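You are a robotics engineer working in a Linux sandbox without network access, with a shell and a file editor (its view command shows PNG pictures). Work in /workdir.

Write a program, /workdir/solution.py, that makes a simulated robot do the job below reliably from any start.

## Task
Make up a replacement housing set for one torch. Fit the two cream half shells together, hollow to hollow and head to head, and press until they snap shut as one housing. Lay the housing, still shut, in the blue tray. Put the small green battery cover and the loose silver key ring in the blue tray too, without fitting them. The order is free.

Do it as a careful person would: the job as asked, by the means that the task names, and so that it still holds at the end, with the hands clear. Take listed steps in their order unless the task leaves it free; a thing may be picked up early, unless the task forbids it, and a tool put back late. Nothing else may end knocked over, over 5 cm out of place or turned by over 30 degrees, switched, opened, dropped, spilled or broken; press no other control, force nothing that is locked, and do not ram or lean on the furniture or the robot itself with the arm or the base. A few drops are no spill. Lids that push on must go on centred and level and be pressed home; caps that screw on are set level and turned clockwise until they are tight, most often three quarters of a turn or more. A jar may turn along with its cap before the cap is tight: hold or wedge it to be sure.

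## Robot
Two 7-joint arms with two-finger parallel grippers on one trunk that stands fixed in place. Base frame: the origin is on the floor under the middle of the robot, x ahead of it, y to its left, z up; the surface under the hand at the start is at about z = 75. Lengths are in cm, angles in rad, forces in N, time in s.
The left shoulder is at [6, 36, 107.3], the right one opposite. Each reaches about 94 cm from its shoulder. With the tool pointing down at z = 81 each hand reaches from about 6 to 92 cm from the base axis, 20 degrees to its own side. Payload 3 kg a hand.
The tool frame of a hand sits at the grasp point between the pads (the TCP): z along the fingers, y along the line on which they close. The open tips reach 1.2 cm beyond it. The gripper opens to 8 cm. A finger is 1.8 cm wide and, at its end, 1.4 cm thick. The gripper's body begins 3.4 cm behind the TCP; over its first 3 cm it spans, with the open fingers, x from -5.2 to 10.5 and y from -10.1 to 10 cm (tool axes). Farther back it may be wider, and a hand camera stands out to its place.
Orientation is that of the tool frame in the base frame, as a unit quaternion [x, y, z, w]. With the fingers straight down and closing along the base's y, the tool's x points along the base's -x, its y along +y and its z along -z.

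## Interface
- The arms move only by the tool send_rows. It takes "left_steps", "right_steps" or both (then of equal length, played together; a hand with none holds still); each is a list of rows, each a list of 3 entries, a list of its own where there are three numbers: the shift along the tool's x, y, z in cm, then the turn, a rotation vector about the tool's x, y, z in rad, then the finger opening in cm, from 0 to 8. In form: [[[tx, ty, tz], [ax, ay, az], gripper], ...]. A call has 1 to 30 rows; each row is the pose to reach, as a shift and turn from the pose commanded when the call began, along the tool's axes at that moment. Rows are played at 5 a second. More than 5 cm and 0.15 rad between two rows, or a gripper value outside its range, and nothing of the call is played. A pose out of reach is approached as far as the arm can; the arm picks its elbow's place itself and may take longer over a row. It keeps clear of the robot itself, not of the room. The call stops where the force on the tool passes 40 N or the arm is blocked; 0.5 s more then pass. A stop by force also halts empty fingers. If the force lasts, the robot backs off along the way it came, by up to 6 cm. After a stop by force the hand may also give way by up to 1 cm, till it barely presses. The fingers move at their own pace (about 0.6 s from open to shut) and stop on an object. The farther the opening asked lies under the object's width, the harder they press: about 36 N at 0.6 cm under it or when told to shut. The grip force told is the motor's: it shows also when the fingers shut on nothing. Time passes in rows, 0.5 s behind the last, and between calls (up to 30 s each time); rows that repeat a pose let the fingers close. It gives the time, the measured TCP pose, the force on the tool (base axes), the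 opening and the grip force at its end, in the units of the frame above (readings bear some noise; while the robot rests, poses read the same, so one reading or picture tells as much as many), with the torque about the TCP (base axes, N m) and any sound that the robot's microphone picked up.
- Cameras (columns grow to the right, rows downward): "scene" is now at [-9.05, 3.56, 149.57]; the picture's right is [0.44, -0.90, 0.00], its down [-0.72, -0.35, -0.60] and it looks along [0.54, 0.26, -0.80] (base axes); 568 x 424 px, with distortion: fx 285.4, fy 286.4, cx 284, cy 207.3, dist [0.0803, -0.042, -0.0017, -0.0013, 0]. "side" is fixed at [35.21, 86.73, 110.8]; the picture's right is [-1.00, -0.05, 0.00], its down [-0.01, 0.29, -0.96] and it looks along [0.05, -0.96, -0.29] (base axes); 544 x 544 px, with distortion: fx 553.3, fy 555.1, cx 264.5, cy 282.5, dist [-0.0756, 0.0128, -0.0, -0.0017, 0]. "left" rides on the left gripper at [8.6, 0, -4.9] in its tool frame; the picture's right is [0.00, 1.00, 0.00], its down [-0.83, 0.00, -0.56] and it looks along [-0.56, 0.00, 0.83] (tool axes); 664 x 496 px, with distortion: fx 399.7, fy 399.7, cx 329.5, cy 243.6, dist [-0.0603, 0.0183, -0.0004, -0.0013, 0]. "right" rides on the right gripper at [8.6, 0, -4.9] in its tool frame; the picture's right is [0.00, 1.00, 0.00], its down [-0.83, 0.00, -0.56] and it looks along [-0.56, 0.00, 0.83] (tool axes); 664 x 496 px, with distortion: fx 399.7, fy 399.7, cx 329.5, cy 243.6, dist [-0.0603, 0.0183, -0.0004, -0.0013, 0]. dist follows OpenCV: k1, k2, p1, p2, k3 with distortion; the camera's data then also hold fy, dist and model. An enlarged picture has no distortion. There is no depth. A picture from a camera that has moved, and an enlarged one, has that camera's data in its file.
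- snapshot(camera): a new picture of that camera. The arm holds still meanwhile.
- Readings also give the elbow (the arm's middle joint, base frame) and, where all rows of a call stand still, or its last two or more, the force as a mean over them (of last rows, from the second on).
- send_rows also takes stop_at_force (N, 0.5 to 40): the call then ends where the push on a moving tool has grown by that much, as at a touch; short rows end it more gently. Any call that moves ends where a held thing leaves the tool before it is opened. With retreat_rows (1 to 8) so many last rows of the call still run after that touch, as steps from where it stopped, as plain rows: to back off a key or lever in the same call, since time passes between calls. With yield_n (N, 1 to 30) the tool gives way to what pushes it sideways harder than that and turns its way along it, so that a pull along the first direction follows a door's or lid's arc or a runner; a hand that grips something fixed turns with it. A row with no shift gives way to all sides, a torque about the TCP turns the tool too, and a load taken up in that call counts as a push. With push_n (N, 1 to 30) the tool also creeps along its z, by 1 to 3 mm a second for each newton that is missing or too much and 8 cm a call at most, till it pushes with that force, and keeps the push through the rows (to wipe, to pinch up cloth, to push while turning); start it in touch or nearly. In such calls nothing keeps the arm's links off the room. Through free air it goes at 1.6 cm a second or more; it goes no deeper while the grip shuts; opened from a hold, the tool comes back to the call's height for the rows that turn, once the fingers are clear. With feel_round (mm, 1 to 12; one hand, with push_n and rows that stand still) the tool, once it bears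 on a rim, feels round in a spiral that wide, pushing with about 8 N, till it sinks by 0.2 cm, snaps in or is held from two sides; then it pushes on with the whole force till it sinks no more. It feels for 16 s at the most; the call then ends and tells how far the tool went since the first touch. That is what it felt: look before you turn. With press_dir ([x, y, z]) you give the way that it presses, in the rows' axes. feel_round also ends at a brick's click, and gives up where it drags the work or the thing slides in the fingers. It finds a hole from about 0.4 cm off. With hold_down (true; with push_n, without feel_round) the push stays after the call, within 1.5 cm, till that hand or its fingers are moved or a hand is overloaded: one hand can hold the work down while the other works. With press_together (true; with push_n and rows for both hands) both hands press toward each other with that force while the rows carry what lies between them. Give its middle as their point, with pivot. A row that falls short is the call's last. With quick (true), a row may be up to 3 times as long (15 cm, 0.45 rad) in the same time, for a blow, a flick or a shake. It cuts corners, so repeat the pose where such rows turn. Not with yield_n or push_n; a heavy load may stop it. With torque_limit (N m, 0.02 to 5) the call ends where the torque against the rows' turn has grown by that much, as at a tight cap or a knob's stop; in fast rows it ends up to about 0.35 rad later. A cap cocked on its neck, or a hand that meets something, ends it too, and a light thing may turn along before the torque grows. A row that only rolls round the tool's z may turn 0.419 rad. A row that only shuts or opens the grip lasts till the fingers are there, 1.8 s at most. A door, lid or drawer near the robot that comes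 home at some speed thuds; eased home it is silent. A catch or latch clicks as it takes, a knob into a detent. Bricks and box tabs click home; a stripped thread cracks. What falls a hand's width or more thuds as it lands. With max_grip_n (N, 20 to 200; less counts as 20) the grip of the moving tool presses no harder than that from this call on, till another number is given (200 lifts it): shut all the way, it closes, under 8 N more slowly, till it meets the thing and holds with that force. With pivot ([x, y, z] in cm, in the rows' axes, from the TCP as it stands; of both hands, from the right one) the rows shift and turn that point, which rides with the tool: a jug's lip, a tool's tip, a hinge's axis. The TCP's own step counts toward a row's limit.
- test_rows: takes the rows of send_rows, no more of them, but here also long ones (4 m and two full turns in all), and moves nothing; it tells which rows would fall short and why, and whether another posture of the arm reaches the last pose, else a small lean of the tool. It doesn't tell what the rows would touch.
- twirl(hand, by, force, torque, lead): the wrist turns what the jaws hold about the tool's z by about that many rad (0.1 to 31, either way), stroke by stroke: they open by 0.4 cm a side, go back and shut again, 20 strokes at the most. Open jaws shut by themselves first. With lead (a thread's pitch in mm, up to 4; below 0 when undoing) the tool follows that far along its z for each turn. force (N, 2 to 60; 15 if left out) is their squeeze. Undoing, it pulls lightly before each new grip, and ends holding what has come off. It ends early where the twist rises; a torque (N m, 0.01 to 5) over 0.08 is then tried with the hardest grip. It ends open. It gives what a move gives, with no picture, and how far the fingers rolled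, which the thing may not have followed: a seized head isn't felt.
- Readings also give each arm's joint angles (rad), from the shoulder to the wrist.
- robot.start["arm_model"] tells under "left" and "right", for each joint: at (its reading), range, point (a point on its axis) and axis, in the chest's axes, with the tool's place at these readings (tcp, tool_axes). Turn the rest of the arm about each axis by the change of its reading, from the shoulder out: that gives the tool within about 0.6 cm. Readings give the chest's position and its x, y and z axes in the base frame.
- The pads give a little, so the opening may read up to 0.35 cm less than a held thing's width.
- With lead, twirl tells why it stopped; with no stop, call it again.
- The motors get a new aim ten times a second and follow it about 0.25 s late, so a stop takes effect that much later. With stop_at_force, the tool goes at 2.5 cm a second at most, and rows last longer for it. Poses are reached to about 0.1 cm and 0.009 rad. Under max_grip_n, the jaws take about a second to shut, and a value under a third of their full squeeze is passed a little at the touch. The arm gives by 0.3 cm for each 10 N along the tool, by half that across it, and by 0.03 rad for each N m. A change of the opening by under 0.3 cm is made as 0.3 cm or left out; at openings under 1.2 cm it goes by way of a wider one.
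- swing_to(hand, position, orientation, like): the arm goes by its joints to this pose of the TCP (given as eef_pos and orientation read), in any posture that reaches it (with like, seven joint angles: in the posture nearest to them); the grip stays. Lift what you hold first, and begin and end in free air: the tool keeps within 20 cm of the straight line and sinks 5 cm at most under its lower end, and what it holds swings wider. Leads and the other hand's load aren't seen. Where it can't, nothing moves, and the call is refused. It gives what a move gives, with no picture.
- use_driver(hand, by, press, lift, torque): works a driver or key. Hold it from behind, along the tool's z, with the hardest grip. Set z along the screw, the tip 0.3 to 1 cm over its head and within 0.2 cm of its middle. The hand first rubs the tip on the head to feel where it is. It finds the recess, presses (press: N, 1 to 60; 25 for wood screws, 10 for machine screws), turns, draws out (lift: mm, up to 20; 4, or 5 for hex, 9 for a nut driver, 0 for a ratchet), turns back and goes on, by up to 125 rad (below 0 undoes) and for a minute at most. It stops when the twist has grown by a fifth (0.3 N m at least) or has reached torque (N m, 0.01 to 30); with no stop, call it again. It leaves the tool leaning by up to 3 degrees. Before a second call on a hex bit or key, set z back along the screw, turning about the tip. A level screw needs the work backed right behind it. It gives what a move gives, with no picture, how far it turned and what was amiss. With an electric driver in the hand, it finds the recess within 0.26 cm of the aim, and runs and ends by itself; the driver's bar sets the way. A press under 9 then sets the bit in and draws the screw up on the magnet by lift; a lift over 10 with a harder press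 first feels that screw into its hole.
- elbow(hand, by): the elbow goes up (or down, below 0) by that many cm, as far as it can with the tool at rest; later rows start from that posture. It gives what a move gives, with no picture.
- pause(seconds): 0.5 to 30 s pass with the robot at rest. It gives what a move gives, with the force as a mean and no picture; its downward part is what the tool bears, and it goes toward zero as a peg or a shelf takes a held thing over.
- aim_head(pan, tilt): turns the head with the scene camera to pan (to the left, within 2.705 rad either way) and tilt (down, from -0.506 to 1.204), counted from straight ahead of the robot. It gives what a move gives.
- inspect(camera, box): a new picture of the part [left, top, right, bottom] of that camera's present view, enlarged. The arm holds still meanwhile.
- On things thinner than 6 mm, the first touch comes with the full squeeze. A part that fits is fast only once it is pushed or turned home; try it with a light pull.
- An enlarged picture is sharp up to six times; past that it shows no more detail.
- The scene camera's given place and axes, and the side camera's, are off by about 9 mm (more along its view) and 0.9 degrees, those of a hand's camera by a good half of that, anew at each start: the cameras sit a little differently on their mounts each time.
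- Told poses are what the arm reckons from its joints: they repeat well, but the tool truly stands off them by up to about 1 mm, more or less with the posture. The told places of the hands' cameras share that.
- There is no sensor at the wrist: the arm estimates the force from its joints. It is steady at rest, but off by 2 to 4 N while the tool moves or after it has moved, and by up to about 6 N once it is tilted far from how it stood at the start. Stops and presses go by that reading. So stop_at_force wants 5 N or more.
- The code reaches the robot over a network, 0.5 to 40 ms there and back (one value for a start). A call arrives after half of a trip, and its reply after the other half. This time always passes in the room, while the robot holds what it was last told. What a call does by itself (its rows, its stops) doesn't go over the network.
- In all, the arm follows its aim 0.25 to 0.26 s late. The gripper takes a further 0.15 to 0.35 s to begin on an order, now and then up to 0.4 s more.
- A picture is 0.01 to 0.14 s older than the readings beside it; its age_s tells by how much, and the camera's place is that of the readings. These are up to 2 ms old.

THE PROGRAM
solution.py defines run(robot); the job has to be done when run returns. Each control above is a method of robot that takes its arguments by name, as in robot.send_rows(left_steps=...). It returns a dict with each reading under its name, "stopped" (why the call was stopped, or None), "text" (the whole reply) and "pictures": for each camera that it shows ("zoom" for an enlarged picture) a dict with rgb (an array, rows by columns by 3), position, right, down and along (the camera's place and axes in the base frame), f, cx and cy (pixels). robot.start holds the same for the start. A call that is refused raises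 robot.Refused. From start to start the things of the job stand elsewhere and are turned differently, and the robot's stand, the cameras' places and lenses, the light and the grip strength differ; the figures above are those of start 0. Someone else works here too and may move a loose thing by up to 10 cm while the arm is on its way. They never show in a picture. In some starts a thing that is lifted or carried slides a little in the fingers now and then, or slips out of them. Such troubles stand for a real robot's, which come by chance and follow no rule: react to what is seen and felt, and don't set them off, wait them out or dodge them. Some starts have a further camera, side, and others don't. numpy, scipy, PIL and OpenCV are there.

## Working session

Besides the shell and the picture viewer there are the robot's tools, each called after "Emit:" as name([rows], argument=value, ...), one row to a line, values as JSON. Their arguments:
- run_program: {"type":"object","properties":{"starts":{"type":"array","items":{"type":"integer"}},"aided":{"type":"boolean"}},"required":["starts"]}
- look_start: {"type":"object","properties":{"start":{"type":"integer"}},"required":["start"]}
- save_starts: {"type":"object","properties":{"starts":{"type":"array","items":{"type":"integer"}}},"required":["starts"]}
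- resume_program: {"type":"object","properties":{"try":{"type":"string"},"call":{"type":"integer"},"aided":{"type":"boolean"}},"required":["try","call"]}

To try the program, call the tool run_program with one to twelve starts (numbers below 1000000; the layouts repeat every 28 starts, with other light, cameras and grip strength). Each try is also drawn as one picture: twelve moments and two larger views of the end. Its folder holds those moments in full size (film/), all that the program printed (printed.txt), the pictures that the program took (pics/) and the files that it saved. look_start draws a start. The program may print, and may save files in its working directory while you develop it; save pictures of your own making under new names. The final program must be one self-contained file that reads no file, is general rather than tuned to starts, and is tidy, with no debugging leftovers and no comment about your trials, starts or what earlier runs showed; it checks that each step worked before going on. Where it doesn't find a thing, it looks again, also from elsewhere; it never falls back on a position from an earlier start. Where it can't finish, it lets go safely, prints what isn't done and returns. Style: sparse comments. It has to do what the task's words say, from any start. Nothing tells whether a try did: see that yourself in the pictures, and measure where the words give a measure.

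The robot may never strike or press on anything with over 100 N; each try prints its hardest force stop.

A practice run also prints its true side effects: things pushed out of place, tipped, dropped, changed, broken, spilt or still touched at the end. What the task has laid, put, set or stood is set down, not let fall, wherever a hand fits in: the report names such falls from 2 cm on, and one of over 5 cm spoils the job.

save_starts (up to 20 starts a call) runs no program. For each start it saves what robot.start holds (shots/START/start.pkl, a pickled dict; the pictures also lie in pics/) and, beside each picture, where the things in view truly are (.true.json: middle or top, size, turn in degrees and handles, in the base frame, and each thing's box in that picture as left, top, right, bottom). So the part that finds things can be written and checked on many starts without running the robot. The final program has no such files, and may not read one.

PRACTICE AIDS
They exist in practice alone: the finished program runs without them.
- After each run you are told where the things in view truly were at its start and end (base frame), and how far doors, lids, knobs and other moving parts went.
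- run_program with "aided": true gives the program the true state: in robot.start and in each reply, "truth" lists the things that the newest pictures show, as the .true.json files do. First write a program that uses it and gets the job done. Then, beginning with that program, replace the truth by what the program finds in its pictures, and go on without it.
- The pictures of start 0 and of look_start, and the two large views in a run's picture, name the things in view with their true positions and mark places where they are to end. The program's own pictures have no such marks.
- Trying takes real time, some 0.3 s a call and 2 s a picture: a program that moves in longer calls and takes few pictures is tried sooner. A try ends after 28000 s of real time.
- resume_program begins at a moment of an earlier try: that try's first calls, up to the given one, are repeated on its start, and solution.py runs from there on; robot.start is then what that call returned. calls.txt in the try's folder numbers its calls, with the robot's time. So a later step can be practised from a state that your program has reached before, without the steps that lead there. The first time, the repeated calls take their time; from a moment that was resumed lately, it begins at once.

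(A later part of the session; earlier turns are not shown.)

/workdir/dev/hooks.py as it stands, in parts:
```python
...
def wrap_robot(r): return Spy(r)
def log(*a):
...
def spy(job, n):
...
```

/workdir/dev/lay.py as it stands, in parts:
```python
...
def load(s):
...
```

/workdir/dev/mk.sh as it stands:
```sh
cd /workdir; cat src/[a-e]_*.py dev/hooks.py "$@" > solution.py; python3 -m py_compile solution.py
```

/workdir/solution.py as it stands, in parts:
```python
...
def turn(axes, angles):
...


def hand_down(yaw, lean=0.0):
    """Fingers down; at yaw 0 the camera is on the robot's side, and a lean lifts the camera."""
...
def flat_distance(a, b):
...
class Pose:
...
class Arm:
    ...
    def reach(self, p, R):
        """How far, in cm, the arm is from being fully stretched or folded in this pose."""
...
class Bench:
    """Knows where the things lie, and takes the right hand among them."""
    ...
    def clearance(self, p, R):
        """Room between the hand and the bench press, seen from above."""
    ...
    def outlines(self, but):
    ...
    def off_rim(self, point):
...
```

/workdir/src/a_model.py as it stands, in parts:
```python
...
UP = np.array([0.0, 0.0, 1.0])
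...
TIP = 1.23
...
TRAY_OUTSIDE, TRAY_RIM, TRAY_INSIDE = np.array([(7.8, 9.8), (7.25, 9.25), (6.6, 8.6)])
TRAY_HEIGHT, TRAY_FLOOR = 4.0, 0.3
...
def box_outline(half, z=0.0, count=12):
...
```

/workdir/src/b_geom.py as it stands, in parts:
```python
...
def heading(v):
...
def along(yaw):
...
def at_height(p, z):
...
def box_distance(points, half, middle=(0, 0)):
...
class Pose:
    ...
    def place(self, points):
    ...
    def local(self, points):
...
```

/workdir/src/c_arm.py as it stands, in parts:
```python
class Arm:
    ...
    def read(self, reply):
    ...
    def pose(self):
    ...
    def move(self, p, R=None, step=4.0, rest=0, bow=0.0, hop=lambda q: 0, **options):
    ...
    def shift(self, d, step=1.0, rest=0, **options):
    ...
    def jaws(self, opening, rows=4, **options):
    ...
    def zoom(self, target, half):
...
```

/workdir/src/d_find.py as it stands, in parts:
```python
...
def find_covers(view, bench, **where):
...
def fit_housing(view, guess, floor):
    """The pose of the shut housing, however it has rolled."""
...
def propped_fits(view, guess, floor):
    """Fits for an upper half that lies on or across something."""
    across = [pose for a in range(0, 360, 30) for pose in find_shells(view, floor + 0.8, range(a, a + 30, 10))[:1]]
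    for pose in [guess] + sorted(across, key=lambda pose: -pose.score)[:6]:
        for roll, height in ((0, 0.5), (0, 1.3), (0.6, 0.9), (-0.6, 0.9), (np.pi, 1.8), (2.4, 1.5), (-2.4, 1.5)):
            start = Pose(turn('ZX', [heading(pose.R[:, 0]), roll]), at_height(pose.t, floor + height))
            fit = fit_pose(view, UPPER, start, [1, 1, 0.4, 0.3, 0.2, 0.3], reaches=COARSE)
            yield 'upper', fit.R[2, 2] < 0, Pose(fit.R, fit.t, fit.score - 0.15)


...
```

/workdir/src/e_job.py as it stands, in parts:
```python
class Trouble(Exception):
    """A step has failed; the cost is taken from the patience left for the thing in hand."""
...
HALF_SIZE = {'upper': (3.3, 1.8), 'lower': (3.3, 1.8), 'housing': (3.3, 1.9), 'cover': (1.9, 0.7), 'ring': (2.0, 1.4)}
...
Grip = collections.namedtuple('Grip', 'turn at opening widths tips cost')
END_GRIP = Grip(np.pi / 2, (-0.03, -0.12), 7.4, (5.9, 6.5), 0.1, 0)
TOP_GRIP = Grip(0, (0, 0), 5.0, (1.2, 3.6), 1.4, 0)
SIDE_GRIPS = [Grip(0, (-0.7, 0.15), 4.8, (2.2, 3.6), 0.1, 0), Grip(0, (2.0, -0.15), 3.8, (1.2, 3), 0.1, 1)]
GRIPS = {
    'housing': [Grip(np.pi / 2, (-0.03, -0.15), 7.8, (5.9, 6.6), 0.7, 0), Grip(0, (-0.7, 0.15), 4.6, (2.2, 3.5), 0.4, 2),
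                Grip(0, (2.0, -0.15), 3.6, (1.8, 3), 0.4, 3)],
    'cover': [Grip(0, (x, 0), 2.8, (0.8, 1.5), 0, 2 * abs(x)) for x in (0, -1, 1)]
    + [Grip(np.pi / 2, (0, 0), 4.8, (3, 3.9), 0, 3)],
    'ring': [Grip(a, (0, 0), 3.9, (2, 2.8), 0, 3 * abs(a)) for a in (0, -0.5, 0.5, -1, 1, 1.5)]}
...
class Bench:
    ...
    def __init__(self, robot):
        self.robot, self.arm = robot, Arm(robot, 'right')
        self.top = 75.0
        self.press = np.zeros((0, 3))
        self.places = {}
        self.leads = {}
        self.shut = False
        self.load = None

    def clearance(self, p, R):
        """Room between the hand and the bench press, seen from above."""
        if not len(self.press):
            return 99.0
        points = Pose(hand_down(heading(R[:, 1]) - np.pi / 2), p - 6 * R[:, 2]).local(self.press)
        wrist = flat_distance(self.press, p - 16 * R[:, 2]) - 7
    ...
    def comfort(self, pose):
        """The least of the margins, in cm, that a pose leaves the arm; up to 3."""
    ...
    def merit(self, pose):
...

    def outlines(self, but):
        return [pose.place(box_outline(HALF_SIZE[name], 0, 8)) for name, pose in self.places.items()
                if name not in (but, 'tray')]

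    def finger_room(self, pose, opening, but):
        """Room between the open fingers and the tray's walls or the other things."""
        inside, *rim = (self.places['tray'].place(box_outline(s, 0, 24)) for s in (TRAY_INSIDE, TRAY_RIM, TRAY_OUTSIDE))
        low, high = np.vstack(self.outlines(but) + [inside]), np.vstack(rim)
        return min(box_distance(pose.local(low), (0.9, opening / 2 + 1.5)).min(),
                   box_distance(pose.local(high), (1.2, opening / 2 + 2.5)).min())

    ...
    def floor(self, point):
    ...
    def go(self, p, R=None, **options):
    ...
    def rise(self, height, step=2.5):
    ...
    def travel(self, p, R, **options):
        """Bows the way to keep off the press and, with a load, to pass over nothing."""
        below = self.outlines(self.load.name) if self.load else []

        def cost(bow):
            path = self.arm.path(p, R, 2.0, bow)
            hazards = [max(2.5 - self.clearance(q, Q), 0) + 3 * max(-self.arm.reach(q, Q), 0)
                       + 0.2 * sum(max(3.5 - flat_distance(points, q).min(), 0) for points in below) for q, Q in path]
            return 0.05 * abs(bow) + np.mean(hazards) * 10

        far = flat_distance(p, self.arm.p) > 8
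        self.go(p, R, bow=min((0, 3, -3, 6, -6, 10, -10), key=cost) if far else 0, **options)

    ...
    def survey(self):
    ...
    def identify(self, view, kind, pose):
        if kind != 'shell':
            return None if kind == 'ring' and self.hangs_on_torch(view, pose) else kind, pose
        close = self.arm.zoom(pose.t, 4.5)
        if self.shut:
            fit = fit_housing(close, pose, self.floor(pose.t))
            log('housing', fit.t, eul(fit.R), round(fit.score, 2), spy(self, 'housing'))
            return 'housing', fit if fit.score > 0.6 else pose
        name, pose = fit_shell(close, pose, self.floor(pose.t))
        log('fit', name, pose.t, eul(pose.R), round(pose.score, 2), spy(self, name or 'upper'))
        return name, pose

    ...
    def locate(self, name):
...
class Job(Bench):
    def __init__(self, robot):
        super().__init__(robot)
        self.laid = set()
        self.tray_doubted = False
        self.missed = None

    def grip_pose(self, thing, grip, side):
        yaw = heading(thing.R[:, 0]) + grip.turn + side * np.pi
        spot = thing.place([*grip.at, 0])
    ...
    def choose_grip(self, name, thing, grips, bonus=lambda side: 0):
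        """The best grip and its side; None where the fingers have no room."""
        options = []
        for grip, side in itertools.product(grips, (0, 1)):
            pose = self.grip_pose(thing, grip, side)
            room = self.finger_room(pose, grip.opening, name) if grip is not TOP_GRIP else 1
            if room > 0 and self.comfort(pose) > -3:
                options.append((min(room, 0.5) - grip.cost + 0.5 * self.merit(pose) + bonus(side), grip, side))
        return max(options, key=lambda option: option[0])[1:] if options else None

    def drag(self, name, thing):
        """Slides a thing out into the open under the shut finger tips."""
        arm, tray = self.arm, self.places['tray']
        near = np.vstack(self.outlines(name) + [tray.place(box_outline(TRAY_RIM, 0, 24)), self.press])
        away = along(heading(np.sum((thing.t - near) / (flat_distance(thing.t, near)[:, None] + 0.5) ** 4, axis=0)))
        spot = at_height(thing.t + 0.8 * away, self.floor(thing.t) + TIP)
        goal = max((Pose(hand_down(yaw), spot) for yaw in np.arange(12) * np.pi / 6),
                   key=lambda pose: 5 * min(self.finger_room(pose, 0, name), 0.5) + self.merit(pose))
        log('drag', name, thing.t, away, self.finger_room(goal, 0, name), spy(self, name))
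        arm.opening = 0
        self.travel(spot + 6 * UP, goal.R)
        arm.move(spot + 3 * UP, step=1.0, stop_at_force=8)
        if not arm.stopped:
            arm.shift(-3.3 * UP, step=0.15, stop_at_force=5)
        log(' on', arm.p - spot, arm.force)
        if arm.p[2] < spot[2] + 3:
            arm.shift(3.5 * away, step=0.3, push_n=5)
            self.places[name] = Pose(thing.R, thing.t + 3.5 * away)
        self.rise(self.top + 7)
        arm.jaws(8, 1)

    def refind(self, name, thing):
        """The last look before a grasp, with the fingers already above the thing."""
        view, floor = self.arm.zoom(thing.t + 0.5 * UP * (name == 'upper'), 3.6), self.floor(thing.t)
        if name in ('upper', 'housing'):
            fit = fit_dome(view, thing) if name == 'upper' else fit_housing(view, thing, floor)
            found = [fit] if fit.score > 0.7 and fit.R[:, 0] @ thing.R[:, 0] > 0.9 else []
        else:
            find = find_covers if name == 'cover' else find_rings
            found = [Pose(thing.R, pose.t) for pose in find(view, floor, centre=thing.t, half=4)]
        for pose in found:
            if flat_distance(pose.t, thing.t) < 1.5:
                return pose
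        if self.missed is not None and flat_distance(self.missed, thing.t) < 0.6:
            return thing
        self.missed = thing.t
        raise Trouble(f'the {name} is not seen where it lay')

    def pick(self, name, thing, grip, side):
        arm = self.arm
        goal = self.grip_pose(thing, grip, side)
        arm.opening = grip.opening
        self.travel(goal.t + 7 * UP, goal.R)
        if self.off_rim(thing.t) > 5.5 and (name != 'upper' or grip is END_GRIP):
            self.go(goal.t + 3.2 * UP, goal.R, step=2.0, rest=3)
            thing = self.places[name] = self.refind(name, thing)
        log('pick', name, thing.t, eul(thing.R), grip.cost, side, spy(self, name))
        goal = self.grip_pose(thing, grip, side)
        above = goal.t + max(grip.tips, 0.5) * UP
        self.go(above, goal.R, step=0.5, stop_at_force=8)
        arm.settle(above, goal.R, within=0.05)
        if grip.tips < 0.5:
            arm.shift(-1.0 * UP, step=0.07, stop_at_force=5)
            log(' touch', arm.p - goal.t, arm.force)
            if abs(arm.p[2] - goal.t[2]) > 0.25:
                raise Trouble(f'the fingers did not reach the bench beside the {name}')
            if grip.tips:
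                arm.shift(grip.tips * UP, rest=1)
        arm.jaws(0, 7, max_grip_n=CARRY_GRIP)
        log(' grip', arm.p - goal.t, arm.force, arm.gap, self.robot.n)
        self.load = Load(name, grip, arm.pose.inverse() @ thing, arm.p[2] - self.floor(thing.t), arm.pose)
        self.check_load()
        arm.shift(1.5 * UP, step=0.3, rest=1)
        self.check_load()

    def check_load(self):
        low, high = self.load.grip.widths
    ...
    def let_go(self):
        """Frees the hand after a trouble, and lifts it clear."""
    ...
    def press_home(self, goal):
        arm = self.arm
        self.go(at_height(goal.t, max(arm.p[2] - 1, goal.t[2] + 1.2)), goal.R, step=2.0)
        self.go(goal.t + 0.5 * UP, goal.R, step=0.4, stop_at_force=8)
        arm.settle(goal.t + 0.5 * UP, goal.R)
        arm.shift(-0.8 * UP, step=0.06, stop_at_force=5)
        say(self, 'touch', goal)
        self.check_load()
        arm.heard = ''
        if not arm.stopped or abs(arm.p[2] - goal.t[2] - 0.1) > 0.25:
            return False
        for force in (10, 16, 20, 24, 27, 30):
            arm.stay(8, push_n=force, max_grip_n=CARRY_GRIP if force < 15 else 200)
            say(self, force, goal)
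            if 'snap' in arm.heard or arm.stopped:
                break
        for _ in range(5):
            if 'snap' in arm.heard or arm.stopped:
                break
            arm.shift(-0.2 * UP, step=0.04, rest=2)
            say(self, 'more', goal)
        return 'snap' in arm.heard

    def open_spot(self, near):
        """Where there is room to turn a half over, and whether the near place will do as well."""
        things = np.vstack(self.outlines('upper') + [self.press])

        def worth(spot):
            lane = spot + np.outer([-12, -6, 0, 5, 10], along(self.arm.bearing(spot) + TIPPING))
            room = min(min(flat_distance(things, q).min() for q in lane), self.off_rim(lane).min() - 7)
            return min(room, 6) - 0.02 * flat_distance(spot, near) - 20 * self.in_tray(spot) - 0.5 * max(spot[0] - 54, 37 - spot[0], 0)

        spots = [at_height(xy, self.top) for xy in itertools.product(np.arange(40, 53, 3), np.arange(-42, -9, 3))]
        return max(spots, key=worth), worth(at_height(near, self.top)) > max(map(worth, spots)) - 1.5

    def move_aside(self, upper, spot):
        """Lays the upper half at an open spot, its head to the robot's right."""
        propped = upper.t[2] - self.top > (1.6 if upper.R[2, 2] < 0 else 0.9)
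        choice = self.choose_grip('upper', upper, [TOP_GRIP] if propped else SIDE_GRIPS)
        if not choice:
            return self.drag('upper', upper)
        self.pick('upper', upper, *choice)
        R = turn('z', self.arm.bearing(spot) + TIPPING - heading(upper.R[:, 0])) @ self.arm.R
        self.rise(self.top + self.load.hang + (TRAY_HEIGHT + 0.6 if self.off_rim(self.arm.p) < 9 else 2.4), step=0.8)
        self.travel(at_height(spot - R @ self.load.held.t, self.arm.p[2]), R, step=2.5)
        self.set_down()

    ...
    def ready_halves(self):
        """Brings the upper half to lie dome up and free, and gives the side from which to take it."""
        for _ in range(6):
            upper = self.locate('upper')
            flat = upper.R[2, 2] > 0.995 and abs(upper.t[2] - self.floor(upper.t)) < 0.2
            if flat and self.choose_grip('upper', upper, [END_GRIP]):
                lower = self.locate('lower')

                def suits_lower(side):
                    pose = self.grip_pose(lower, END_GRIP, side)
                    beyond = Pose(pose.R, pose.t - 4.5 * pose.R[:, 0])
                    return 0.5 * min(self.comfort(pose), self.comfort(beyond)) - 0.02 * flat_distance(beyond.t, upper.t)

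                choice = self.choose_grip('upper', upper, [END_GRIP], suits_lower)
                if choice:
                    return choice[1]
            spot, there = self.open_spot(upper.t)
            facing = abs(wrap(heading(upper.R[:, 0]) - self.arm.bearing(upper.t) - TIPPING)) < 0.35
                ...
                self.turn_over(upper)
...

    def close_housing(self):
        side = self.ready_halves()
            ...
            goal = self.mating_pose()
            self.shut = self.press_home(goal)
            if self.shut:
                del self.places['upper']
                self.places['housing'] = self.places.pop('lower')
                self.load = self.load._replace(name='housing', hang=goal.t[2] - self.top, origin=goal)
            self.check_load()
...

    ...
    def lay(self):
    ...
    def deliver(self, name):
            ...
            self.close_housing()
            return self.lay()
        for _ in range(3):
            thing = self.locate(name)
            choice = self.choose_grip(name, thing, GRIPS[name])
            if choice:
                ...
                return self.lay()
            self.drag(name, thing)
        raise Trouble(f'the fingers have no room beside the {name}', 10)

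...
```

```bash
cd /workdir; cat runs/030_start10/log.txt | cut -c1-200 | grep -v '^     ' | head -120; cat dev/s4.py; cat dev/s1.py
```

```text
cal [ 0.549 -0.624 -0.11   0.007 -0.008 -0.011] 75.007 677 [0.976 1.    1.03 ]
{'tray': [([55.6, 23.8], 0.67)], 'shell': [([57.7, 1.9], 0.87), ([57.9, -27.4], 0.83)], 'cover': [([65.9, -11.7], 0.98)], 'ring': [([73.6, -11.9], 0.98), ([73.9, -45.6], 0.5)]} [68.5   22.5   77.007] 
fit upper [58.032  1.969 75.005] [90.2 -0.   0. ] 0.96 ([57.8, 2.0, 75.7], 90.0, 0)
fit lower [ 57.828 -27.425  76.206] [104.5  -2.3  -3.4] 1.0 ([57.7, -27.4, 75.7], 104.0, 4)
pick upper [58.01   1.944 74.997] [90.1  0.   0. ] 0 1 ([57.8, 2.0, 75.7], 90.0, 0)
 touch [ 0.03  -0.004  0.003] [-0.9  0.9  0.8]
 grip [ 0.02  -0.024  0.073] [-0.3  0.8  0.7] 6.24 32
lower lower [ 57.823 -27.424  76.199] [104.8  -2.5  -3. ] 0.99 ([57.7, -27.4, 75.7], 104.0, 4)
  in hand 6.24 [-0.075  0.023 -0.069] [-0.8 -0.2 -0.1] 1.0
   touch [0.23 0.19 1.71] [-1.1 -0.2  9.7] 2.77   the force on the tool changed by as muc
TROUBLE the upper is not held 43 [ 58.15 -27.24  79.3 ]
fit upper [ 57.543 -28.642  76.785] [105.   -7.  -15.7] 0.68 ([57.2, -28.7, 76.9], 102.0, 22)
pick upper [ 57.543 -28.642  76.785] [105.   -7.  -15.7] 0 0 ([57.2, -28.7, 76.9], 102.0, 22)
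 grip [0.127 0.022 1.933] [-1.9 -0.9 11.4] 2.13 54
TROUBLE the upper is not held 55 [ 57.53 -28.66  79.18]
fit upper [ 55.622 -28.899  76.693] [90.4 -7.  -8.2] 0.65 ([55.2, -28.9, 76.9], 88.0, 22)
pick upper [ 55.622 -28.899  76.693] [90.4 -7.  -8.2] 0 0 ([55.2, -28.9, 76.9], 88.0, 22)
 grip [0.138 0.059 1.913] [ 0.   0.7 12.2] 2.16 67
TROUBLE the upper is not held 68 [ 55.62 -28.91  78.98]
fit upper [ 52.288 -28.705  77.086] [105.2  -9.9   1.5] 0.56 ([52.0, -28.8, 77.0], 101.0, 21)
pick upper [ 52.288 -28.705  77.086] [105.2  -9.9   1.5] 0 0 ([52.0, -28.8, 77.0], 101.0, 21)
 grip [ 0.112 -0.005  1.823] [-3.  -1.5 12.5] 2.35 77
TROUBLE the upper is not held 78 [ 52.25 -28.76  79.15]
fit upper [ 50.5   -29.902  76.408] [128.7  -1.  -10.6] 0.84 ([50.1, -30.1, 76.9], 128.0, 22)
pick upper [ 50.5   -29.902  76.408] [128.7  -1.  -10.6] 0 1 ([50.1, -30.1, 76.9], 128.0, 22)
 grip [0.08  0.032 1.843] [-0.9 -1.4 10.3] 2.2 88
TROUBLE the upper is not held 89 [ 50.47 -29.95  79.18]
fit upper [ 49.402 -31.002  75.383] [ 99.6   2.1 -14.8] 0.8 ([49.0, -31.0, 76.0], 100.0, 14)
pick upper [ 49.402 -31.002  75.383] [ 99.6   2.1 -14.8] 0 0 ([49.0, -31.0, 76.0], 100.0, 14)
TROUBLE stopped in row 14 (right hand): the force on the tool changed by as much as was asked; the commanded pose now lies on the row's line, as far along as the tool got 97 [ 49.44 -31.7   77.25]
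fit upper [ 49.943 -31.501  75.406] [ 97.2   2.  -13.9] 0.8 ([49.6, -31.5, 76.0], 97.0, 15)
pick upper [ 49.943 -31.501  75.406] [ 97.2   2.  -13.9] 0 0 ([49.6, -31.5, 76.0], 97.0, 15)
 touch [ 0.074 -0.055  0.613] [ 0.1 -1.6  4.6]
TROUBLE the fingers did not reach the bench beside the upper 110 [ 49.96 -32.27  76.85]
fit upper [ 50.739 -31.254  75.547] [ 97.5   0.5 -19.9] 0.73 ([50.3, -31.3, 76.1], 98.0, 20)
pick upper [ 50.739 -31.254  75.547] [ 97.5   0.5 -19.9] 0 0 ([50.3, -31.3, 76.1], 98.0, 20)
TROUBLE stopped in row 14 (right hand): the force on the tool changed by as much as was asked; the commanded pose now lies on the row's line, as far along as the tool got 118 [ 50.74 -31.97  76.91]
fit upper [ 51.369 -31.327  75.529] [ 86.9   1.8 -20.2] 0.62 ([50.9, -31.3, 76.2], 87.0, 22)
pick upper [ 51.369 -31.327  75.529] [ 86.9   1.8 -20.2] 0 0 ([50.9, -31.3, 76.2], 87.0, 22)
 touch [ 0.009 -0.06   0.003] [ 0.4 -0.7  1.5]
 grip [-0.001 -0.05   0.113] [-0.5 -0.6  1.6] 2.81 133
 down 0.63 [-0.8 -0.8  4.2] 2.81
fit upper [ 48.754 -30.018  74.996] [-70.5  -0.   -0. ] 1.0 ([48.7, -29.9, 75.7], -71.0, 0)
fit lower [ 53.686 -28.336  76.205] [63.4 -2.3 -3.3] 1.0 ([53.5, -28.3, 75.7], 63.0, 4)
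pick upper [ 48.77  -29.982  74.983] [-70.4  -0.   -0. ] 0 0 ([48.7, -29.9, 75.7], -71.0, 0)
 touch [-0.007 -0.007  0.003] [-0.6  0.9  2. ]
 grip [ 0.003 -0.017  0.093] [0.9 0.  1.2] 6.24 157
lower lower [ 53.707 -28.368  76.214] [62.9 -2.5 -3.3] 0.96 ([53.5, -28.3, 75.7], 63.0, 4)
  in hand 6.24 [-0.002 -0.122 -0.06 ] [-0.2 -0.   0.8] 0.97
   touch [-0.06 -0.02  0.05] [-0.2 -0.1  1.3] 6.24  : the force on the tool changed by as mu
   10 [0.04 0.05 0.03] [-1.4 -0.7 11.4] 6.24  
   16 [0.09 0.09 0.02] [-0.3 -0.7 16.1] 6.22  
   20 [ 0.16  0.09 -0.07] [-1.3  0.3 20.7] 6.22 heard: snap 
tray [55.633 23.775 74.949] [-3. -2. -0.] 7.4 ([55.0, 23.5, 77.0], -119.0, 0)
 down 0.14 [-0.6  0.   1.6] 6.24
pick cover [ 65.779 -11.555  75.007] [-178.5    0.     0. ] 0 1 ([65.8, -11.5, 75.2], 2.0, 0)
 touch [ 0.001 -0.025  0.003] [0.1 0.1 1.3]
 grip [ 0.001 -0.015  0.003] [0.  0.  1.3] 1.12 191
TROUBLE stopped in row 9 (right hand): the held thing left the tool; the commanded pose is now the measured one 194 [50.44  1.15 80.84]
pick cover [53.131 -1.812 75.007] [-142.5    0.     0. ] 0 1 ([53.1, -1.7, 75.2], 38.0, 0)
 touch [-0.041  0.012  0.003] [ 0.8 -0.6  1.5]
 grip [-0.041  0.022  0.003] [ 0.7 -0.7  1.5] 1.12 208
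tray [55.633 23.775 74.949] [ 0.  5. -0.] 8.3 ([55.0, 23.5, 77.0], -119.0, 0)
 down 0.09 [-0.3 -0.8  1.3] 1.12
marks [ 73.539 -11.846  75.007] 0
pick ring [ 73.502 -11.852  75.007] [100.   0.   0.] 0 0 ([73.4, -11.8, 75.1], 145.0, 0)
 touch [-0.012 -0.018 -0.007] [ 0.3 -0.2  2. ]
 grip [-0.022 -0.018 -0.007] [-0.2 -0.5  1.9] 2.38 226
TROUBLE stopped in row 10 (right hand): the held thing left the tool; the commanded pose is now the measured one 229 [59.5  -1.68 80.88]
marks [60.469 -2.795 75.007] 0
pick ring [60.331 -2.672 75.007] [130.   0.   0.] 0 0 ([60.3, -2.8, 75.3], 50.0, 9)
 touch [0.009 0.012 0.013] [-0.7 -1.1  2.5]
 grip [ 0.009 -0.008  0.003] [-0.5 -1.   1.7] 2.44 242
tray [55.633 23.775 74.949] [-4.  5.  0.] 11.7 ([55.0, 23.5, 77.0], -119.0, 0)
 down 0.11 [ 0.  -0.1  1.3] 2.44
check cover [(array([56.5, 25.5, 75. ]), np.float64(0.86))]
check housing [(array([56.3, 20.5, 76.5]), np.float32(0.63))]
check ring [(array([49.1, 22.8, 75. ]), np.float64(0.96))]

def run(robot):
    global CARRY_GRIP
    job = Job(wrap_robot(robot)); job.survey(); arm = job.arm
    for k in range(10):
        name = 'ring'
        CARRY_GRIP = (20, 200)[k % 2]
        try:
            thing = job.locate(name); job.pick(name, thing, *job.choose_grip(name, thing, GRIPS[name]))
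            p, g = arm.p.copy(), arm.gap
            job.go(p + 3 * UP, step=0.8)
            job.go(p + 3 * UP + [-8, 0, 0], step=2); job.go(p + 3 * UP, step=2)
            job.go(p + 3 * UP + [-8, 0, 0], turn('z', 0.5) @ arm.R, step=2); job.go(p + 3 * UP, turn('z', -0.5) @ arm.R, step=2)
            g2 = arm.gap
            job.set_down()
            log('RES', CARRY_GRIP, 'ok', g, g2)
        except Trouble as e:
            log('RES', CARRY_GRIP, 'TROUBLE', str(e)[:70], job.robot.n); job.let_go()

def tr(job, n):
    t = job.robot.truth[NAMES[n]]; return np.array(t['centre']), np.radians(t['yaw']), t['tilt']
def scramble(job, kind, d=(0, 0), yaw=0, h=2.4):
    arm = job.arm
    side = job.ready_halves(); job.pick('upper', job.places['upper'], END_GRIP, side)
    low = job.places['lower']
    if kind == 'flip':
        job.go([48, -26, 84], hand_down(arm.yaw))
        job.go([48, -26, 84], hand_down(1.7+yaw))
        job.go([48, -26, 81.5], hand_down(1.7+yaw, 1.5))
    elif kind == 'lower':
        g = job.mating_pose()
        job.rise(job.top + TIP + 3); job.go(at_height(g.t + low.R @ [*d, 0], job.top + TIP + h), turn('z', yaw) @ g.R)
    elif kind == 'wall':
        t = job.places['tray']; job.rise(job.top + TIP + 4.6)
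        job.go(at_height(t.place([*d, 0]), job.top + TIP + 4.6), hand_down(heading(t.R[:, 0]) + yaw))
    job.places['upper'] = arm.pose @ job.load.held
    arm.jaws(8, 5); job.load = None
    job.go(arm.p + 8 * UP); job.go(arm.p, hand_down(arm.yaw))
def trial(job, *a, **k):
    log('=====', a, k, job.robot.n)
    try:
        scramble(job, *a, **k)
    except Trouble as e:
        log('SCRAMBLE TROUBLE', e); job.let_go()
    for _ in range(2):
        try:
            job.ready_halves(); log('READY', job.robot.n, spy(job, 'upper'), spy(job, 'lower')); break
        except Trouble as e:
            log('TROUBLE', e, job.robot.n); job.let_go()
    else: raise SystemExit
def run(robot):
    job = Job(wrap_robot(robot)); job.survey()
    trial(job, 'flip')
    trial(job, 'flip', yaw=0.6)
    trial(job, 'lower', (0, 0))
    trial(job, 'lower', (0.5, 1.6), 0.3)
    trial(job, 'lower', (1, -0.5), 1.0)
```

```bash
cd /workdir; python3 - <<'E'
import json,glob
for f in glob.glob('shots/14/pics/*scene.true.json'):
    d=json.load(open(f))
    for t in (d if isinstance(d,list) else d.get('things',d)):
        if 'tray' in t['name'] or 'cover' in t['name']: print(t)
E
sed -n 15,62p runs/030_start14/trace.txt | cut -c1-170; ls runs/030_start14 runs/030_start14/pics | head -70
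```

```text
{'name': 'blue parts tray', 'top': [36.9, 16.0, 75.3], 'size': [13.2, 17.2], 'yaw': -3.0}
{'name': 'battery cover', 'centre': [62.9, 2.9, 75.2], 'size': [3.6, 1.3, 0.5], 'yaw': 141.0, 'tilt': 0, 'foot_top_z': [75.0, 75.5], 'box': [260, 167, 266, 173]}
{'name': 'blue parts tray', 'centre': [36.9, 16.0, 77.0], 'size': [15.0, 19.0, 4.0], 'yaw': -3.0, 'tilt': 0, 'foot_top_z': [75.0, 79.0], 'box': [188, 202, 255, 249]}
26 51.5 [52.8  1.8 79.5] [ 0.35  0.63  0.32  1.99 -0.35  0.58 -2.23] 7.39 [ 0.1  0.2 -0.4]
28 53.2 [52.9  2.  76.6] [ 0.37  0.7   0.3   1.97 -0.39  0.53 -2.21] 7.39 [ 0.5 -1.1  0.6]
29 54.3 [52.9  1.9 76.7] [ 0.36  0.69  0.3   1.97 -0.38  0.53 -2.21] 7.39 [-0.9 -0.6  2.8]
30 57.9 [52.9  1.9 76.2] [ 0.37  0.7   0.3   1.96 -0.39  0.53 -2.2 ] 7.39 [0.5 0.  1. ] stopped in row 15 (right hand): the force on the tool changed by as much as was as
31 58.9 [52.9  1.9 76.3] [ 0.37  0.7   0.3   1.97 -0.39  0.53 -2.2 ] 7.39 [0.4 0.3 0.1]
32 61.6 [52.9  1.9 76.3] [ 0.37  0.7   0.3   1.97 -0.39  0.53 -2.2 ] 6.25 [0.5 0.2 0. ]
33 63.5 [52.9  1.9 77.8] [ 0.36  0.67  0.31  1.98 -0.38  0.55 -2.21] 6.25 [-0.7  0.5 -3. ]
34 64.4 [52.8  1.9 78.6] [ 0.35  0.65  0.32  1.98 -0.37  0.56 -2.22] 6.25 [ 0.1 -1.2 -2.8]
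35 68.2 [30.9 -8.4 78.5] [ 0.78  0.23 -0.02  2.78 -0.5   0.1  -1.08] 6.25 [-1.   2.4  1. ]
38 69.5 [ 34.1 -11.6  78.7] [ 0.7   0.23 -0.07  2.78 -0.54  0.08 -1.17] 6.25 [-0.2 -0.7 -1.5]
39 70.4 [ 34.  -11.4  78.1] [ 0.7   0.26 -0.07  2.78 -0.53  0.07 -1.17] 6.25 [ 0.1 -0.8 -0.9]
40 71.3 [ 34.1 -11.5  78. ] [ 0.7   0.26 -0.07  2.77 -0.54  0.07 -1.17] 6.25 [1.6 0.  0.2]
41 72.2 [ 34.  -11.5  78. ] [ 0.7   0.26 -0.07  2.78 -0.54  0.06 -1.17] 6.25 [1.3 1.1 0.1]
42 73.2 [ 34.1 -11.4  78. ] [ 0.72  0.26 -0.09  2.77 -0.55  0.06 -1.15] 6.25 [ 0.1 -0.6  0.2]
43 74.1 [ 34.  -11.5  78. ] [ 0.69  0.26 -0.06  2.78 -0.53  0.07 -1.18] 6.25 [ 0.3 -0.8  1.1]
44 76.4 [ 34.  -11.5  77.7] [ 0.7   0.27 -0.08  2.77 -0.54  0.06 -1.16] 6.25 [-1.6 -0.5  3.2] stopped in row 9 (right hand): the force on the tool changed by as much as w
45 78.5 [ 34.1 -11.5  77.6] [ 0.7   0.28 -0.08  2.77 -0.55  0.05 -1.16] 6.27 [-2.9 -2.4 14.4]
46 80.7 [ 34.1 -11.5  77.4] [ 0.71  0.28 -0.09  2.77 -0.55  0.05 -1.15] 6.21 [-1.3  0.1 14.4] heard: snap
47 82.2 [ 34.  -11.6  78.3] [ 0.68  0.25 -0.05  2.78 -0.53  0.07 -1.18] 6.25 [ 0.3 -0.9 -0.9]
48 83.1 [ 34.1 -11.5  78.9] [ 0.65  0.22 -0.02  2.78 -0.51  0.09 -1.19] 6.25 [ 0.1 -1.3 -0.9]
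49 84.9 [ 34.1 -11.5  82.2] [ 0.56  0.09  0.11  2.82 -0.34  0.19 -1.33] 6.25 [ 0.   0.2 -1.5]
50 88.1 [33.8 18.  82.2] [ 0.73  0.59  0.37  1.99 -0.35  0.62 -1.77] 6.25 [-1.6 -0.2 -1.1]
52 90.2 [33.8 18.  78.3] [ 0.75  0.67  0.34  1.96 -0.39  0.56 -1.74] 6.25 [ 0.1  0.3 -0.5]
53 92.2 [33.8 18.1 78. ] [ 0.76  0.68  0.33  1.96 -0.4   0.56 -1.74] 6.25 [0.4 0.9 0.4] stopped in row 8 (right hand): the force on the tool changed by as much as was ask
54 94.0 [33.8 18.  78. ] [ 0.75  0.68  0.33  1.97 -0.4   0.56 -1.74] 6.95 [ 0.5  0.7 -0.8]
55 95.7 [33.8 18.  83. ] [ 0.71  0.57  0.39  1.99 -0.35  0.64 -1.77] 6.95 [-0.3 -0.6 -0.7]
56 96.9 [33.8 18.  84. ] [ 0.7   0.55  0.4   2.   -0.34  0.65 -1.78] 7.96 [ 0.2 -0.8 -1.7]
57 99.9 [62.1  3.4 87.8] [ 0.62  0.62  0.04  1.7  -0.46  0.8  -1.5 ] 7.96 [-0.4 -1.5 -0.3]
59 101.0 [62.8  2.9 83.4] [ 0.42  0.74  0.21  1.63 -0.2   0.79 -1.75] 6.37 [0.9 0.8 1.4]
60 102.6 [62.8  2.7 79.3] [ 0.43  0.81  0.2   1.62 -0.22  0.74 -1.74] 3.15 [ 0.7 -1.2 -0.8]
62 103.9 [62.8  2.7 79.3] [ 0.43  0.81  0.2   1.62 -0.22  0.74 -1.74] 3.86 [ 0.5 -1.4 -0.7]
63 105.0 [62.7  2.7 85. ] [ 0.41  0.71  0.22  1.64 -0.2   0.82 -1.75] 3.86 [ 0.9 -1.4 -2.2]
64 106.6 [62.8  2.7 85.1] [ 0.41  0.71  0.22  1.64 -0.2   0.82 -1.75] 7.94 [ 0.7  0.  -1. ]
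65 108.3 [62.2  3.2 87.8] [ 0.6   0.62  0.06  1.71 -0.47  0.79 -1.49] 7.94 [ 0.1 -1.6  0.1]
67 113.1 [60.6 10.4 87.9] [ 0.74  0.86 -0.14  1.24  0.36  1.25  0.77] 7.94 [-0.1 -1.4  0.7]
68 114.8 [61.6 11.6 87.8] [ 0.78  0.86 -0.2   1.28  0.48  1.15  1.08] 7.94 [ 0.8 -2.2  0. ]
70 116.4 [61.2 12.  83.3] [ 0.99  0.9  -0.36  1.39  0.36  0.92  1.46] 5.55 [-0.5  0.2 -0.5]
71 117.9 [61.  12.  79.4] [ 0.98  0.97 -0.34  1.36  0.36  0.88  1.46] 2.75 [-0.1 -0.8 -0.4]
73 119.7 [61.1 12.2 76.7] [ 0.96  1.02 -0.32  1.34  0.38  0.84  1.45] 2.75 [-1.1 -1.9 -0.5]
74 120.6 [61.1 12.2 76.7] [ 0.96  1.02 -0.33  1.34  0.38  0.84  1.46] 2.75 [-1.5 -0.7 -1.1]
75 121.5 [61.  12.2 76.8] [ 0.96  1.02 -0.33  1.34  0.38  0.84  1.46] 2.75 [ 0.1 -0.8 -0.8]
76 122.5 [61.1 12.1 76.7] [ 0.96  1.02 -0.33  1.34  0.38  0.84  1.45] 2.75 [-1.1  1.2 -0.7]
77 123.4 [61.1 12.2 76.7] [ 0.96  1.02 -0.33  1.33  0.37  0.86  1.46] 2.75 [ 0.2 -0.1  0. ]
78 126.1 [61.1 12.2 76.2] [ 0.96  1.03 -0.32  1.32  0.37  0.85  1.46] 2.75 [ 1.1 -0.1  0.1] stopped in row 11 (right hand): the force on the tool changed by as much as wa
79 128.5 [61.2 12.3 76.7] [ 0.96  1.03 -0.32  1.31  0.37  0.87  1.46] 0.0 [ 0.7 -0.3  2.6] stopped in row 3 (right hand): the held thing left the tool; the commanded pose
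80 129.8 [61.2 12.3 76.7] [ 0.96  1.03 -0.32  1.31  0.37  0.87  1.46] 0.61 [1.4 0.2 2. ]
81 131.3 [61.1 12.3 84.9] [ 0.98  0.88 -0.35  1.37  0.33  0.96  1.48] 0.61 [ 0.6 -0.6 -1.4]
82 133.2 [61.1 12.3 85. ] [ 0.98  0.88 -0.35  1.37  0.33  0.96  1.48] 7.96 [ 0.5 -0.7 -0.8]
runs/030_start14:
calls.txt
film
film.png
log.txt
pics
printed.txt
solution.py
trace.txt

runs/030_start14/pics:
000_left.json
000_left.png
000_right.json
000_right.png
000_scene.json
000_scene.png
000_side.json
000_side.png
005_right.json
005_right.png
007_right.json
007_right.png
010_right.json
010_right.png
012_right.json
012_right.png
014_right.json
014_right.png
017_right.json
017_right.png
019_right.json
019_right.png
022_right.json
022_right.png
025_right.json
025_right.png
026_zoom.json
026_zoom.png
028_right.json
028_right.png
029_zoom.json
029_zoom.png
033_zoom.json
033_zoom.png
044_zoom.json
044_zoom.png
045_zoom.json
045_zoom.png
063_right.json
063_right.png
072_right.json
072_right.png
075_zoom.json
075_zoom.png
081_right.json
081_right.png
085_right.json
085_right.png
088_zoom.json
088_zoom.png
103_right.json
103_right.png
108_zoom.json
108_zoom.png
120_right.json
120_right.png
123_zoom.json
123_zoom.png
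131_right.json
```

```bash
cd /workdir; sed -n 34,38p runs/030_start14/calls.txt | cut -c1-900; cat > dev/t21.py <<'E'
import numpy as np, sys
sys.path.insert(0,'.')
import solution as S
from solution import *
class A(Arm):
    def __init__(s): s.name='right'
b=Bench.__new__(Bench); a=A(); b.arm=a; b.top=75
a.p=np.array([52.8,1.9,78.6]); a.joints=[0,0,0,0,0,0,-2.22]; 
b.press=np.array([[70,23,77.]]*2)
b.places={'tray':Pose(turn('z',-0.05),[36.75,15.9,75]),'lower':Pose(turn('z',0.77),[34,-11.6,76.2]),'cover':Pose(np.eye(3),[62.5,2.9,75]),'ring':Pose(np.eye(3),[61,-4.9,75])}
a.R=hand_down(np.pi)
R=hand_down(0.77+np.pi/2)
p=np.array([30.9,-8.4,78.5])
below=b.outlines('upper')
for bow in (0,3,-3,6,-6,10,-10):
    path=a.path(p,R,2.0,bow)
    hz=[max(2.5 - b.clearance(q, Q), 0) + 3 * max(-a.reach(q, Q), 0)+ 0.2 * sum(max(3.5 - flat_distance(pts, q).min(), 0) for pts in below) for q, Q in path]
    print(bow, 0.05*abs(bow)+np.mean(hz)*10, min(b.off_rim(q) for q,_ in path))
E
python3 dev/t21.py
```

```text
34 64.4 s send_rows
35 68.2 s send_rows
36 68.2 s inspect
37 68.3 s inspect
38 69.5 s send_rows
0 0.83144162228573 7.981035479151887
3 1.518755911587958 9.730757988690359
-3 0.47445423432895095 5.5363340972298785
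6 1.9341452264921737 10.38317116513255
-6 0.4289648994747984 3.1184096282270395
10 1.729674236299257 10.87428424246221
-10 0.5813140200800495 0.050697911689448816
```

```bash
cd /workdir; cp -r src dev/src_v2; python3 - <<'E'
import re
p='src/e_job.py'; s=open(p).read()
def rep(a,b,n=1):
    global s
    assert s.count(a)==n, (a, s.count(a))
    s=s.replace(a,b)
rep('''        """Bows the way to keep off the press and, with a load, to pass over nothing."""
        below = self.outlines(self.load.name) if self.load else []
''','''        """Bows the way to keep off the press and the tray's walls and, with a load, to pass over nothing."""
        below = self.outlines(self.load.name) if self.load else []
        low = bool(self.load) and self.arm.p[2] - self.load.hang < self.top + TRAY_HEIGHT
''')
rep('''3 * max(-self.arm.reach(q, Q), 0)
''','''3 * max(-self.arm.reach(q, Q), 0)
                       + (3 * max(7 - self.off_rim(q), 0) if low else 0)
''')
rep('''TOP_GRIP = Grip(0, (0, 0), 5.0, (1.2, 3.6), 1.4, 0)
''','''TOP_GRIPS = [Grip(np.pi / 2, (-0.03, -0.15), 7.9, (5.7, 6.7), 1.4, 0), Grip(0, (0, 0), 5.0, (1.2, 3.6), 1.4, 0.5)]
''')
rep('''        self.shut = False
        self.load = None

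''','''        self.load = None

    @property
    def shut(self):
        return 'snap' in self.arm.heard

''')
rep('''    def outlines(self, but):
        return [pose.place(box_outline(HALF_SIZE[name], 0, 8)) for name, pose in self.places.items()
                if name not in (but, 'tray')]

    def finger_room(self, pose, opening, but):''','''    def outlines(self, *but):
        return [pose.place(box_outline(HALF_SIZE[name], 0, 8)) for name, pose in self.places.items()
                if name not in (*but, 'tray')]

    def tray_walls(self):
        return [self.places['tray'].place(box_outline(half, 0, 24)) for half in (TRAY_INSIDE, TRAY_RIM, TRAY_OUTSIDE)]

    def finger_room(self, pose, opening, *but):''')
rep('''        inside, *rim = (self.places['tray'].place(box_outline(s, 0, 24)) for s in (TRAY_INSIDE, TRAY_RIM, TRAY_OUTSIDE))
        low, high = np.vstack(self.outlines(but) + [inside]), np.vstack(rim)''','''        inside, *rim = self.tray_walls()
        low, high = np.vstack(self.outlines(*but) + [inside]), np.vstack(rim)''')
rep('''        self.missed = None

''','''        self.missed = None
        self.failures = collections.Counter()

''')
rep('''            room = self.finger_room(pose, grip.opening, name) if grip is not TOP_GRIP else 1
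            if room > 0 and self.comfort(pose) > -3:
                options.append((min(room, 0.5) - grip.cost + 0.5 * self.merit(pose) + bonus(side), grip, side))''',
'''            room = self.finger_room(pose, grip.opening, *(HALF_SIZE if grip in TOP_GRIPS else [name]))
            if room > 0 and self.comfort(pose) > -3:
                cost = grip.cost + 0.4 * self.failures[grip] + (grip is TOP_GRIPS[0]) * 3 * abs(thing.R[2, 0])
                options.append((min(room, 0.5) - cost + 0.5 * self.merit(pose) + bonus(side), grip, side))''')
a=s.index('    def drag(self'); b=s.index('    def refind(')
s=s[:a]+'''    def way_out(self, name, thing):
        """The slide that leaves most room for a grip, and squeezes the thing against nothing."""
        grip = GRIPS.get(name, [END_GRIP])[0]
        near = np.vstack(self.outlines(name) + self.tray_walls() + [self.press])

        def worth(way):
            stages = [Pose(thing.R, thing.t + s * way) for s in np.linspace(0, 1, 6)]
            rooms = [min(box_distance(pose.local(near), HALF_SIZE[name]).min(), 0.8) for pose in stages]
            grip_room = self.finger_room(self.grip_pose(stages[-1], grip, 0), grip.opening, name)
            return min(grip_room, 1) + np.mean(rooms) + 3 * (min(rooms) - rooms[0]) - 0.05 * np.linalg.norm(way)

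        return max((length * along(a) for length in (2, 3.5, 5, 7) for a in np.arange(16) * np.pi / 8), key=worth)

    def drag(self, name, thing, way):
        """Slides a thing along under the shut finger tips."""
        arm = self.arm
        spot = at_height(thing.t + 0.4 * along(heading(way)), self.floor(thing.t) + TIP)

        def worth(pose):
            room = min(self.finger_room(Pose(pose.R, pose.t + s * way), 0, name) for s in (0, 0.5, 1))
            return 5 * min(room, 0.5) + self.merit(pose)

        goal = max((Pose(hand_down(yaw), spot) for yaw in np.arange(12) * np.pi / 6), key=worth)
        log('drag', name, thing.t, way, self.finger_room(goal, 0, name), spy(self, name))
        arm.opening = 0
        self.travel(spot + 6 * UP, goal.R)
        arm.move(spot + 3.2 * UP, step=1.0, stop_at_force=8)
        if not arm.stopped:
            arm.shift(-3.5 * UP, step=0.15, stop_at_force=5)
        log(' on', arm.p - spot, arm.force)
        if arm.p[2] < spot[2] + 3.2:
            arm.shift(way, step=0.3, push_n=5)
            self.places[name] = Pose(thing.R, thing.t + way)
        self.rise(self.top + 7)
        arm.jaws(8, 1)

'''+s[b:]
rep('''        goal = self.grip_pose(thing, grip, side)
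        above =''','''        self.failures[grip] += 1
        goal = self.grip_pose(thing, grip, side)
        above =''')
rep('''        arm.shift(1.5 * UP, step=0.3, rest=1)
        self.check_load()
''','''        arm.shift(1.5 * UP, step=0.3, rest=1)
        self.check_load()
        self.failures[grip] = 0
''')
rep('''        arm.heard = ''
        if not arm.stopped or abs(arm.p[2] - goal.t[2] - 0.1) > 0.25:
            return False
''','''        if not arm.stopped or abs(arm.p[2] - goal.t[2] - 0.1) > 0.25:
            return
''')
rep("if 'snap' in arm.heard or arm.stopped:","if self.shut or arm.stopped:",2)
rep('''        return 'snap' in arm.heard

    def open_spot''','''
    def open_spot''')
rep('''        propped = upper.t[2] - self.top > (1.6 if upper.R[2, 2] < 0 else 0.9)
        choice = self.choose_grip('upper', upper, [TOP_GRIP] if propped else SIDE_GRIPS)
        if not choice:
            return self.drag('upper', upper)
''','''        height, back = upper.t[2] - self.floor(upper.t), upper.R[:, 2]
        propped = height > (1.6 if back[2] < 0 else 0.8)
        if not propped and 0 < back[2] < 0.99 and self.off_rim(upper.t) > 7:
            return self.drag('upper', upper, 3.5 * along(heading(back)))
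        choice = self.choose_grip('upper', upper, TOP_GRIPS if propped else SIDE_GRIPS)
        if not choice or self.failures[choice[0]] > 1:
            self.failures.clear()
            return self.drag('upper', upper, self.way_out('upper', upper))
''')
rep('''            upper = self.locate('upper')
            flat''','''            if self.shut:
                raise Trouble('the halves have snapped shut on the way', 0)
            upper = self.locate('upper')
            flat''')
rep('''            self.shut = self.press_home(goal)
            if self.shut:
                del self.places['upper']
                self.places['housing'] = self.places.pop('lower')
''','''            self.press_home(goal)
            if self.shut:
                self.note_housing()
''')
rep('''    def close_housing(self):''','''    def note_housing(self):
        if 'upper' in self.places:
            self.places['housing'] = self.places.pop('lower', self.places.pop('upper'))

    def close_housing(self):''')
rep('''            self.shut = False
''','''            arm.heard = ''
''')
rep('''            return self.lay()
        for _ in range(3):''','''            return self.lay()
        if name == 'housing':
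            self.note_housing()
        for _ in range(3):''')
rep('''            self.drag(name, thing)
''','''            self.drag(name, thing, self.way_out(name, thing))
''')
open(p,'w').write(s)

p='src/d_find.py'; s=open(p).read()
rep('''    """Fits for an upper half that lies on or across something."""
''','''    """Fits for an upper half that sits loosely on the lower one, or lies on or across something."""
    pair = fit_housing(view, guess, floor)
    if pair.R[2, 2] > 0.5:
        yield 'upper', False, Pose(pair.R, pair.t, pair.score - 0.08)
''')
open(p,'w').write(s)
E
cat > dev/s5.py <<'E'

def run(robot):
    job = Job(wrap_robot(robot)); job.survey(); arm = job.arm
    name = 'cover'
    thing = job.locate(name)
    for k in range(24):
        mode = k % 4
        try:
            if thing is None: thing = job.locate(name)
            grip, side = job.choose_grip(name, thing, GRIPS[name][:1])
            goal = job.grip_pose(thing, grip, side)
            arm.opening = grip.opening
            job.go(goal.t + 3.2 * UP, goal.R, step=3.0, rest=3)
            f = find_covers(arm.zoom(thing.t, 3.6), job.top, centre=thing.t, half=4)
            thing = f[0]; 
            if thing.R[:, 0] @ job.places[name].R[:, 0] < 0: thing.R = thing.R @ turn('z', np.pi)
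            job.places[name] = thing
            goal = job.grip_pose(thing, grip, side)
            job.go(goal.t + 0.5 * UP, goal.R, step=0.5)
            arm.shift(-1.0 * UP, step=0.07, stop_at_force=5)
            z0 = arm.p[2] - goal.t[2]
            if mode == 1: arm.shift(-0.15 * UP, rest=1)
            if mode == 3: arm.shift(0.04 * UP, rest=1)
            f0 = arm.force[2]
            arm.jaws(0.8 if mode == 2 else 0, 7, max_grip_n=20)
            z1, g1, f1 = arm.p[2] - goal.t[2], arm.gap, arm.force[2]
            arm.shift(1.0 * UP, step=0.3, rest=1); g2 = arm.gap
            if g2 > 0.85: arm.shift(-0.9 * UP, step=0.3, rest=1)
            log('RES', mode, round(z0, 2), f0, round(z1, 2), f1, g1, g2, spy(job, name))
            arm.jaws(2.8, 4)
        except (Trouble, IndexError) as e:
            log('RES', mode, 'TROUBLE', str(e)[:70], job.robot.n); job.let_go(); thing = None
E
sh dev/mk.sh dev/s5.py
```

```text
(no output)
```

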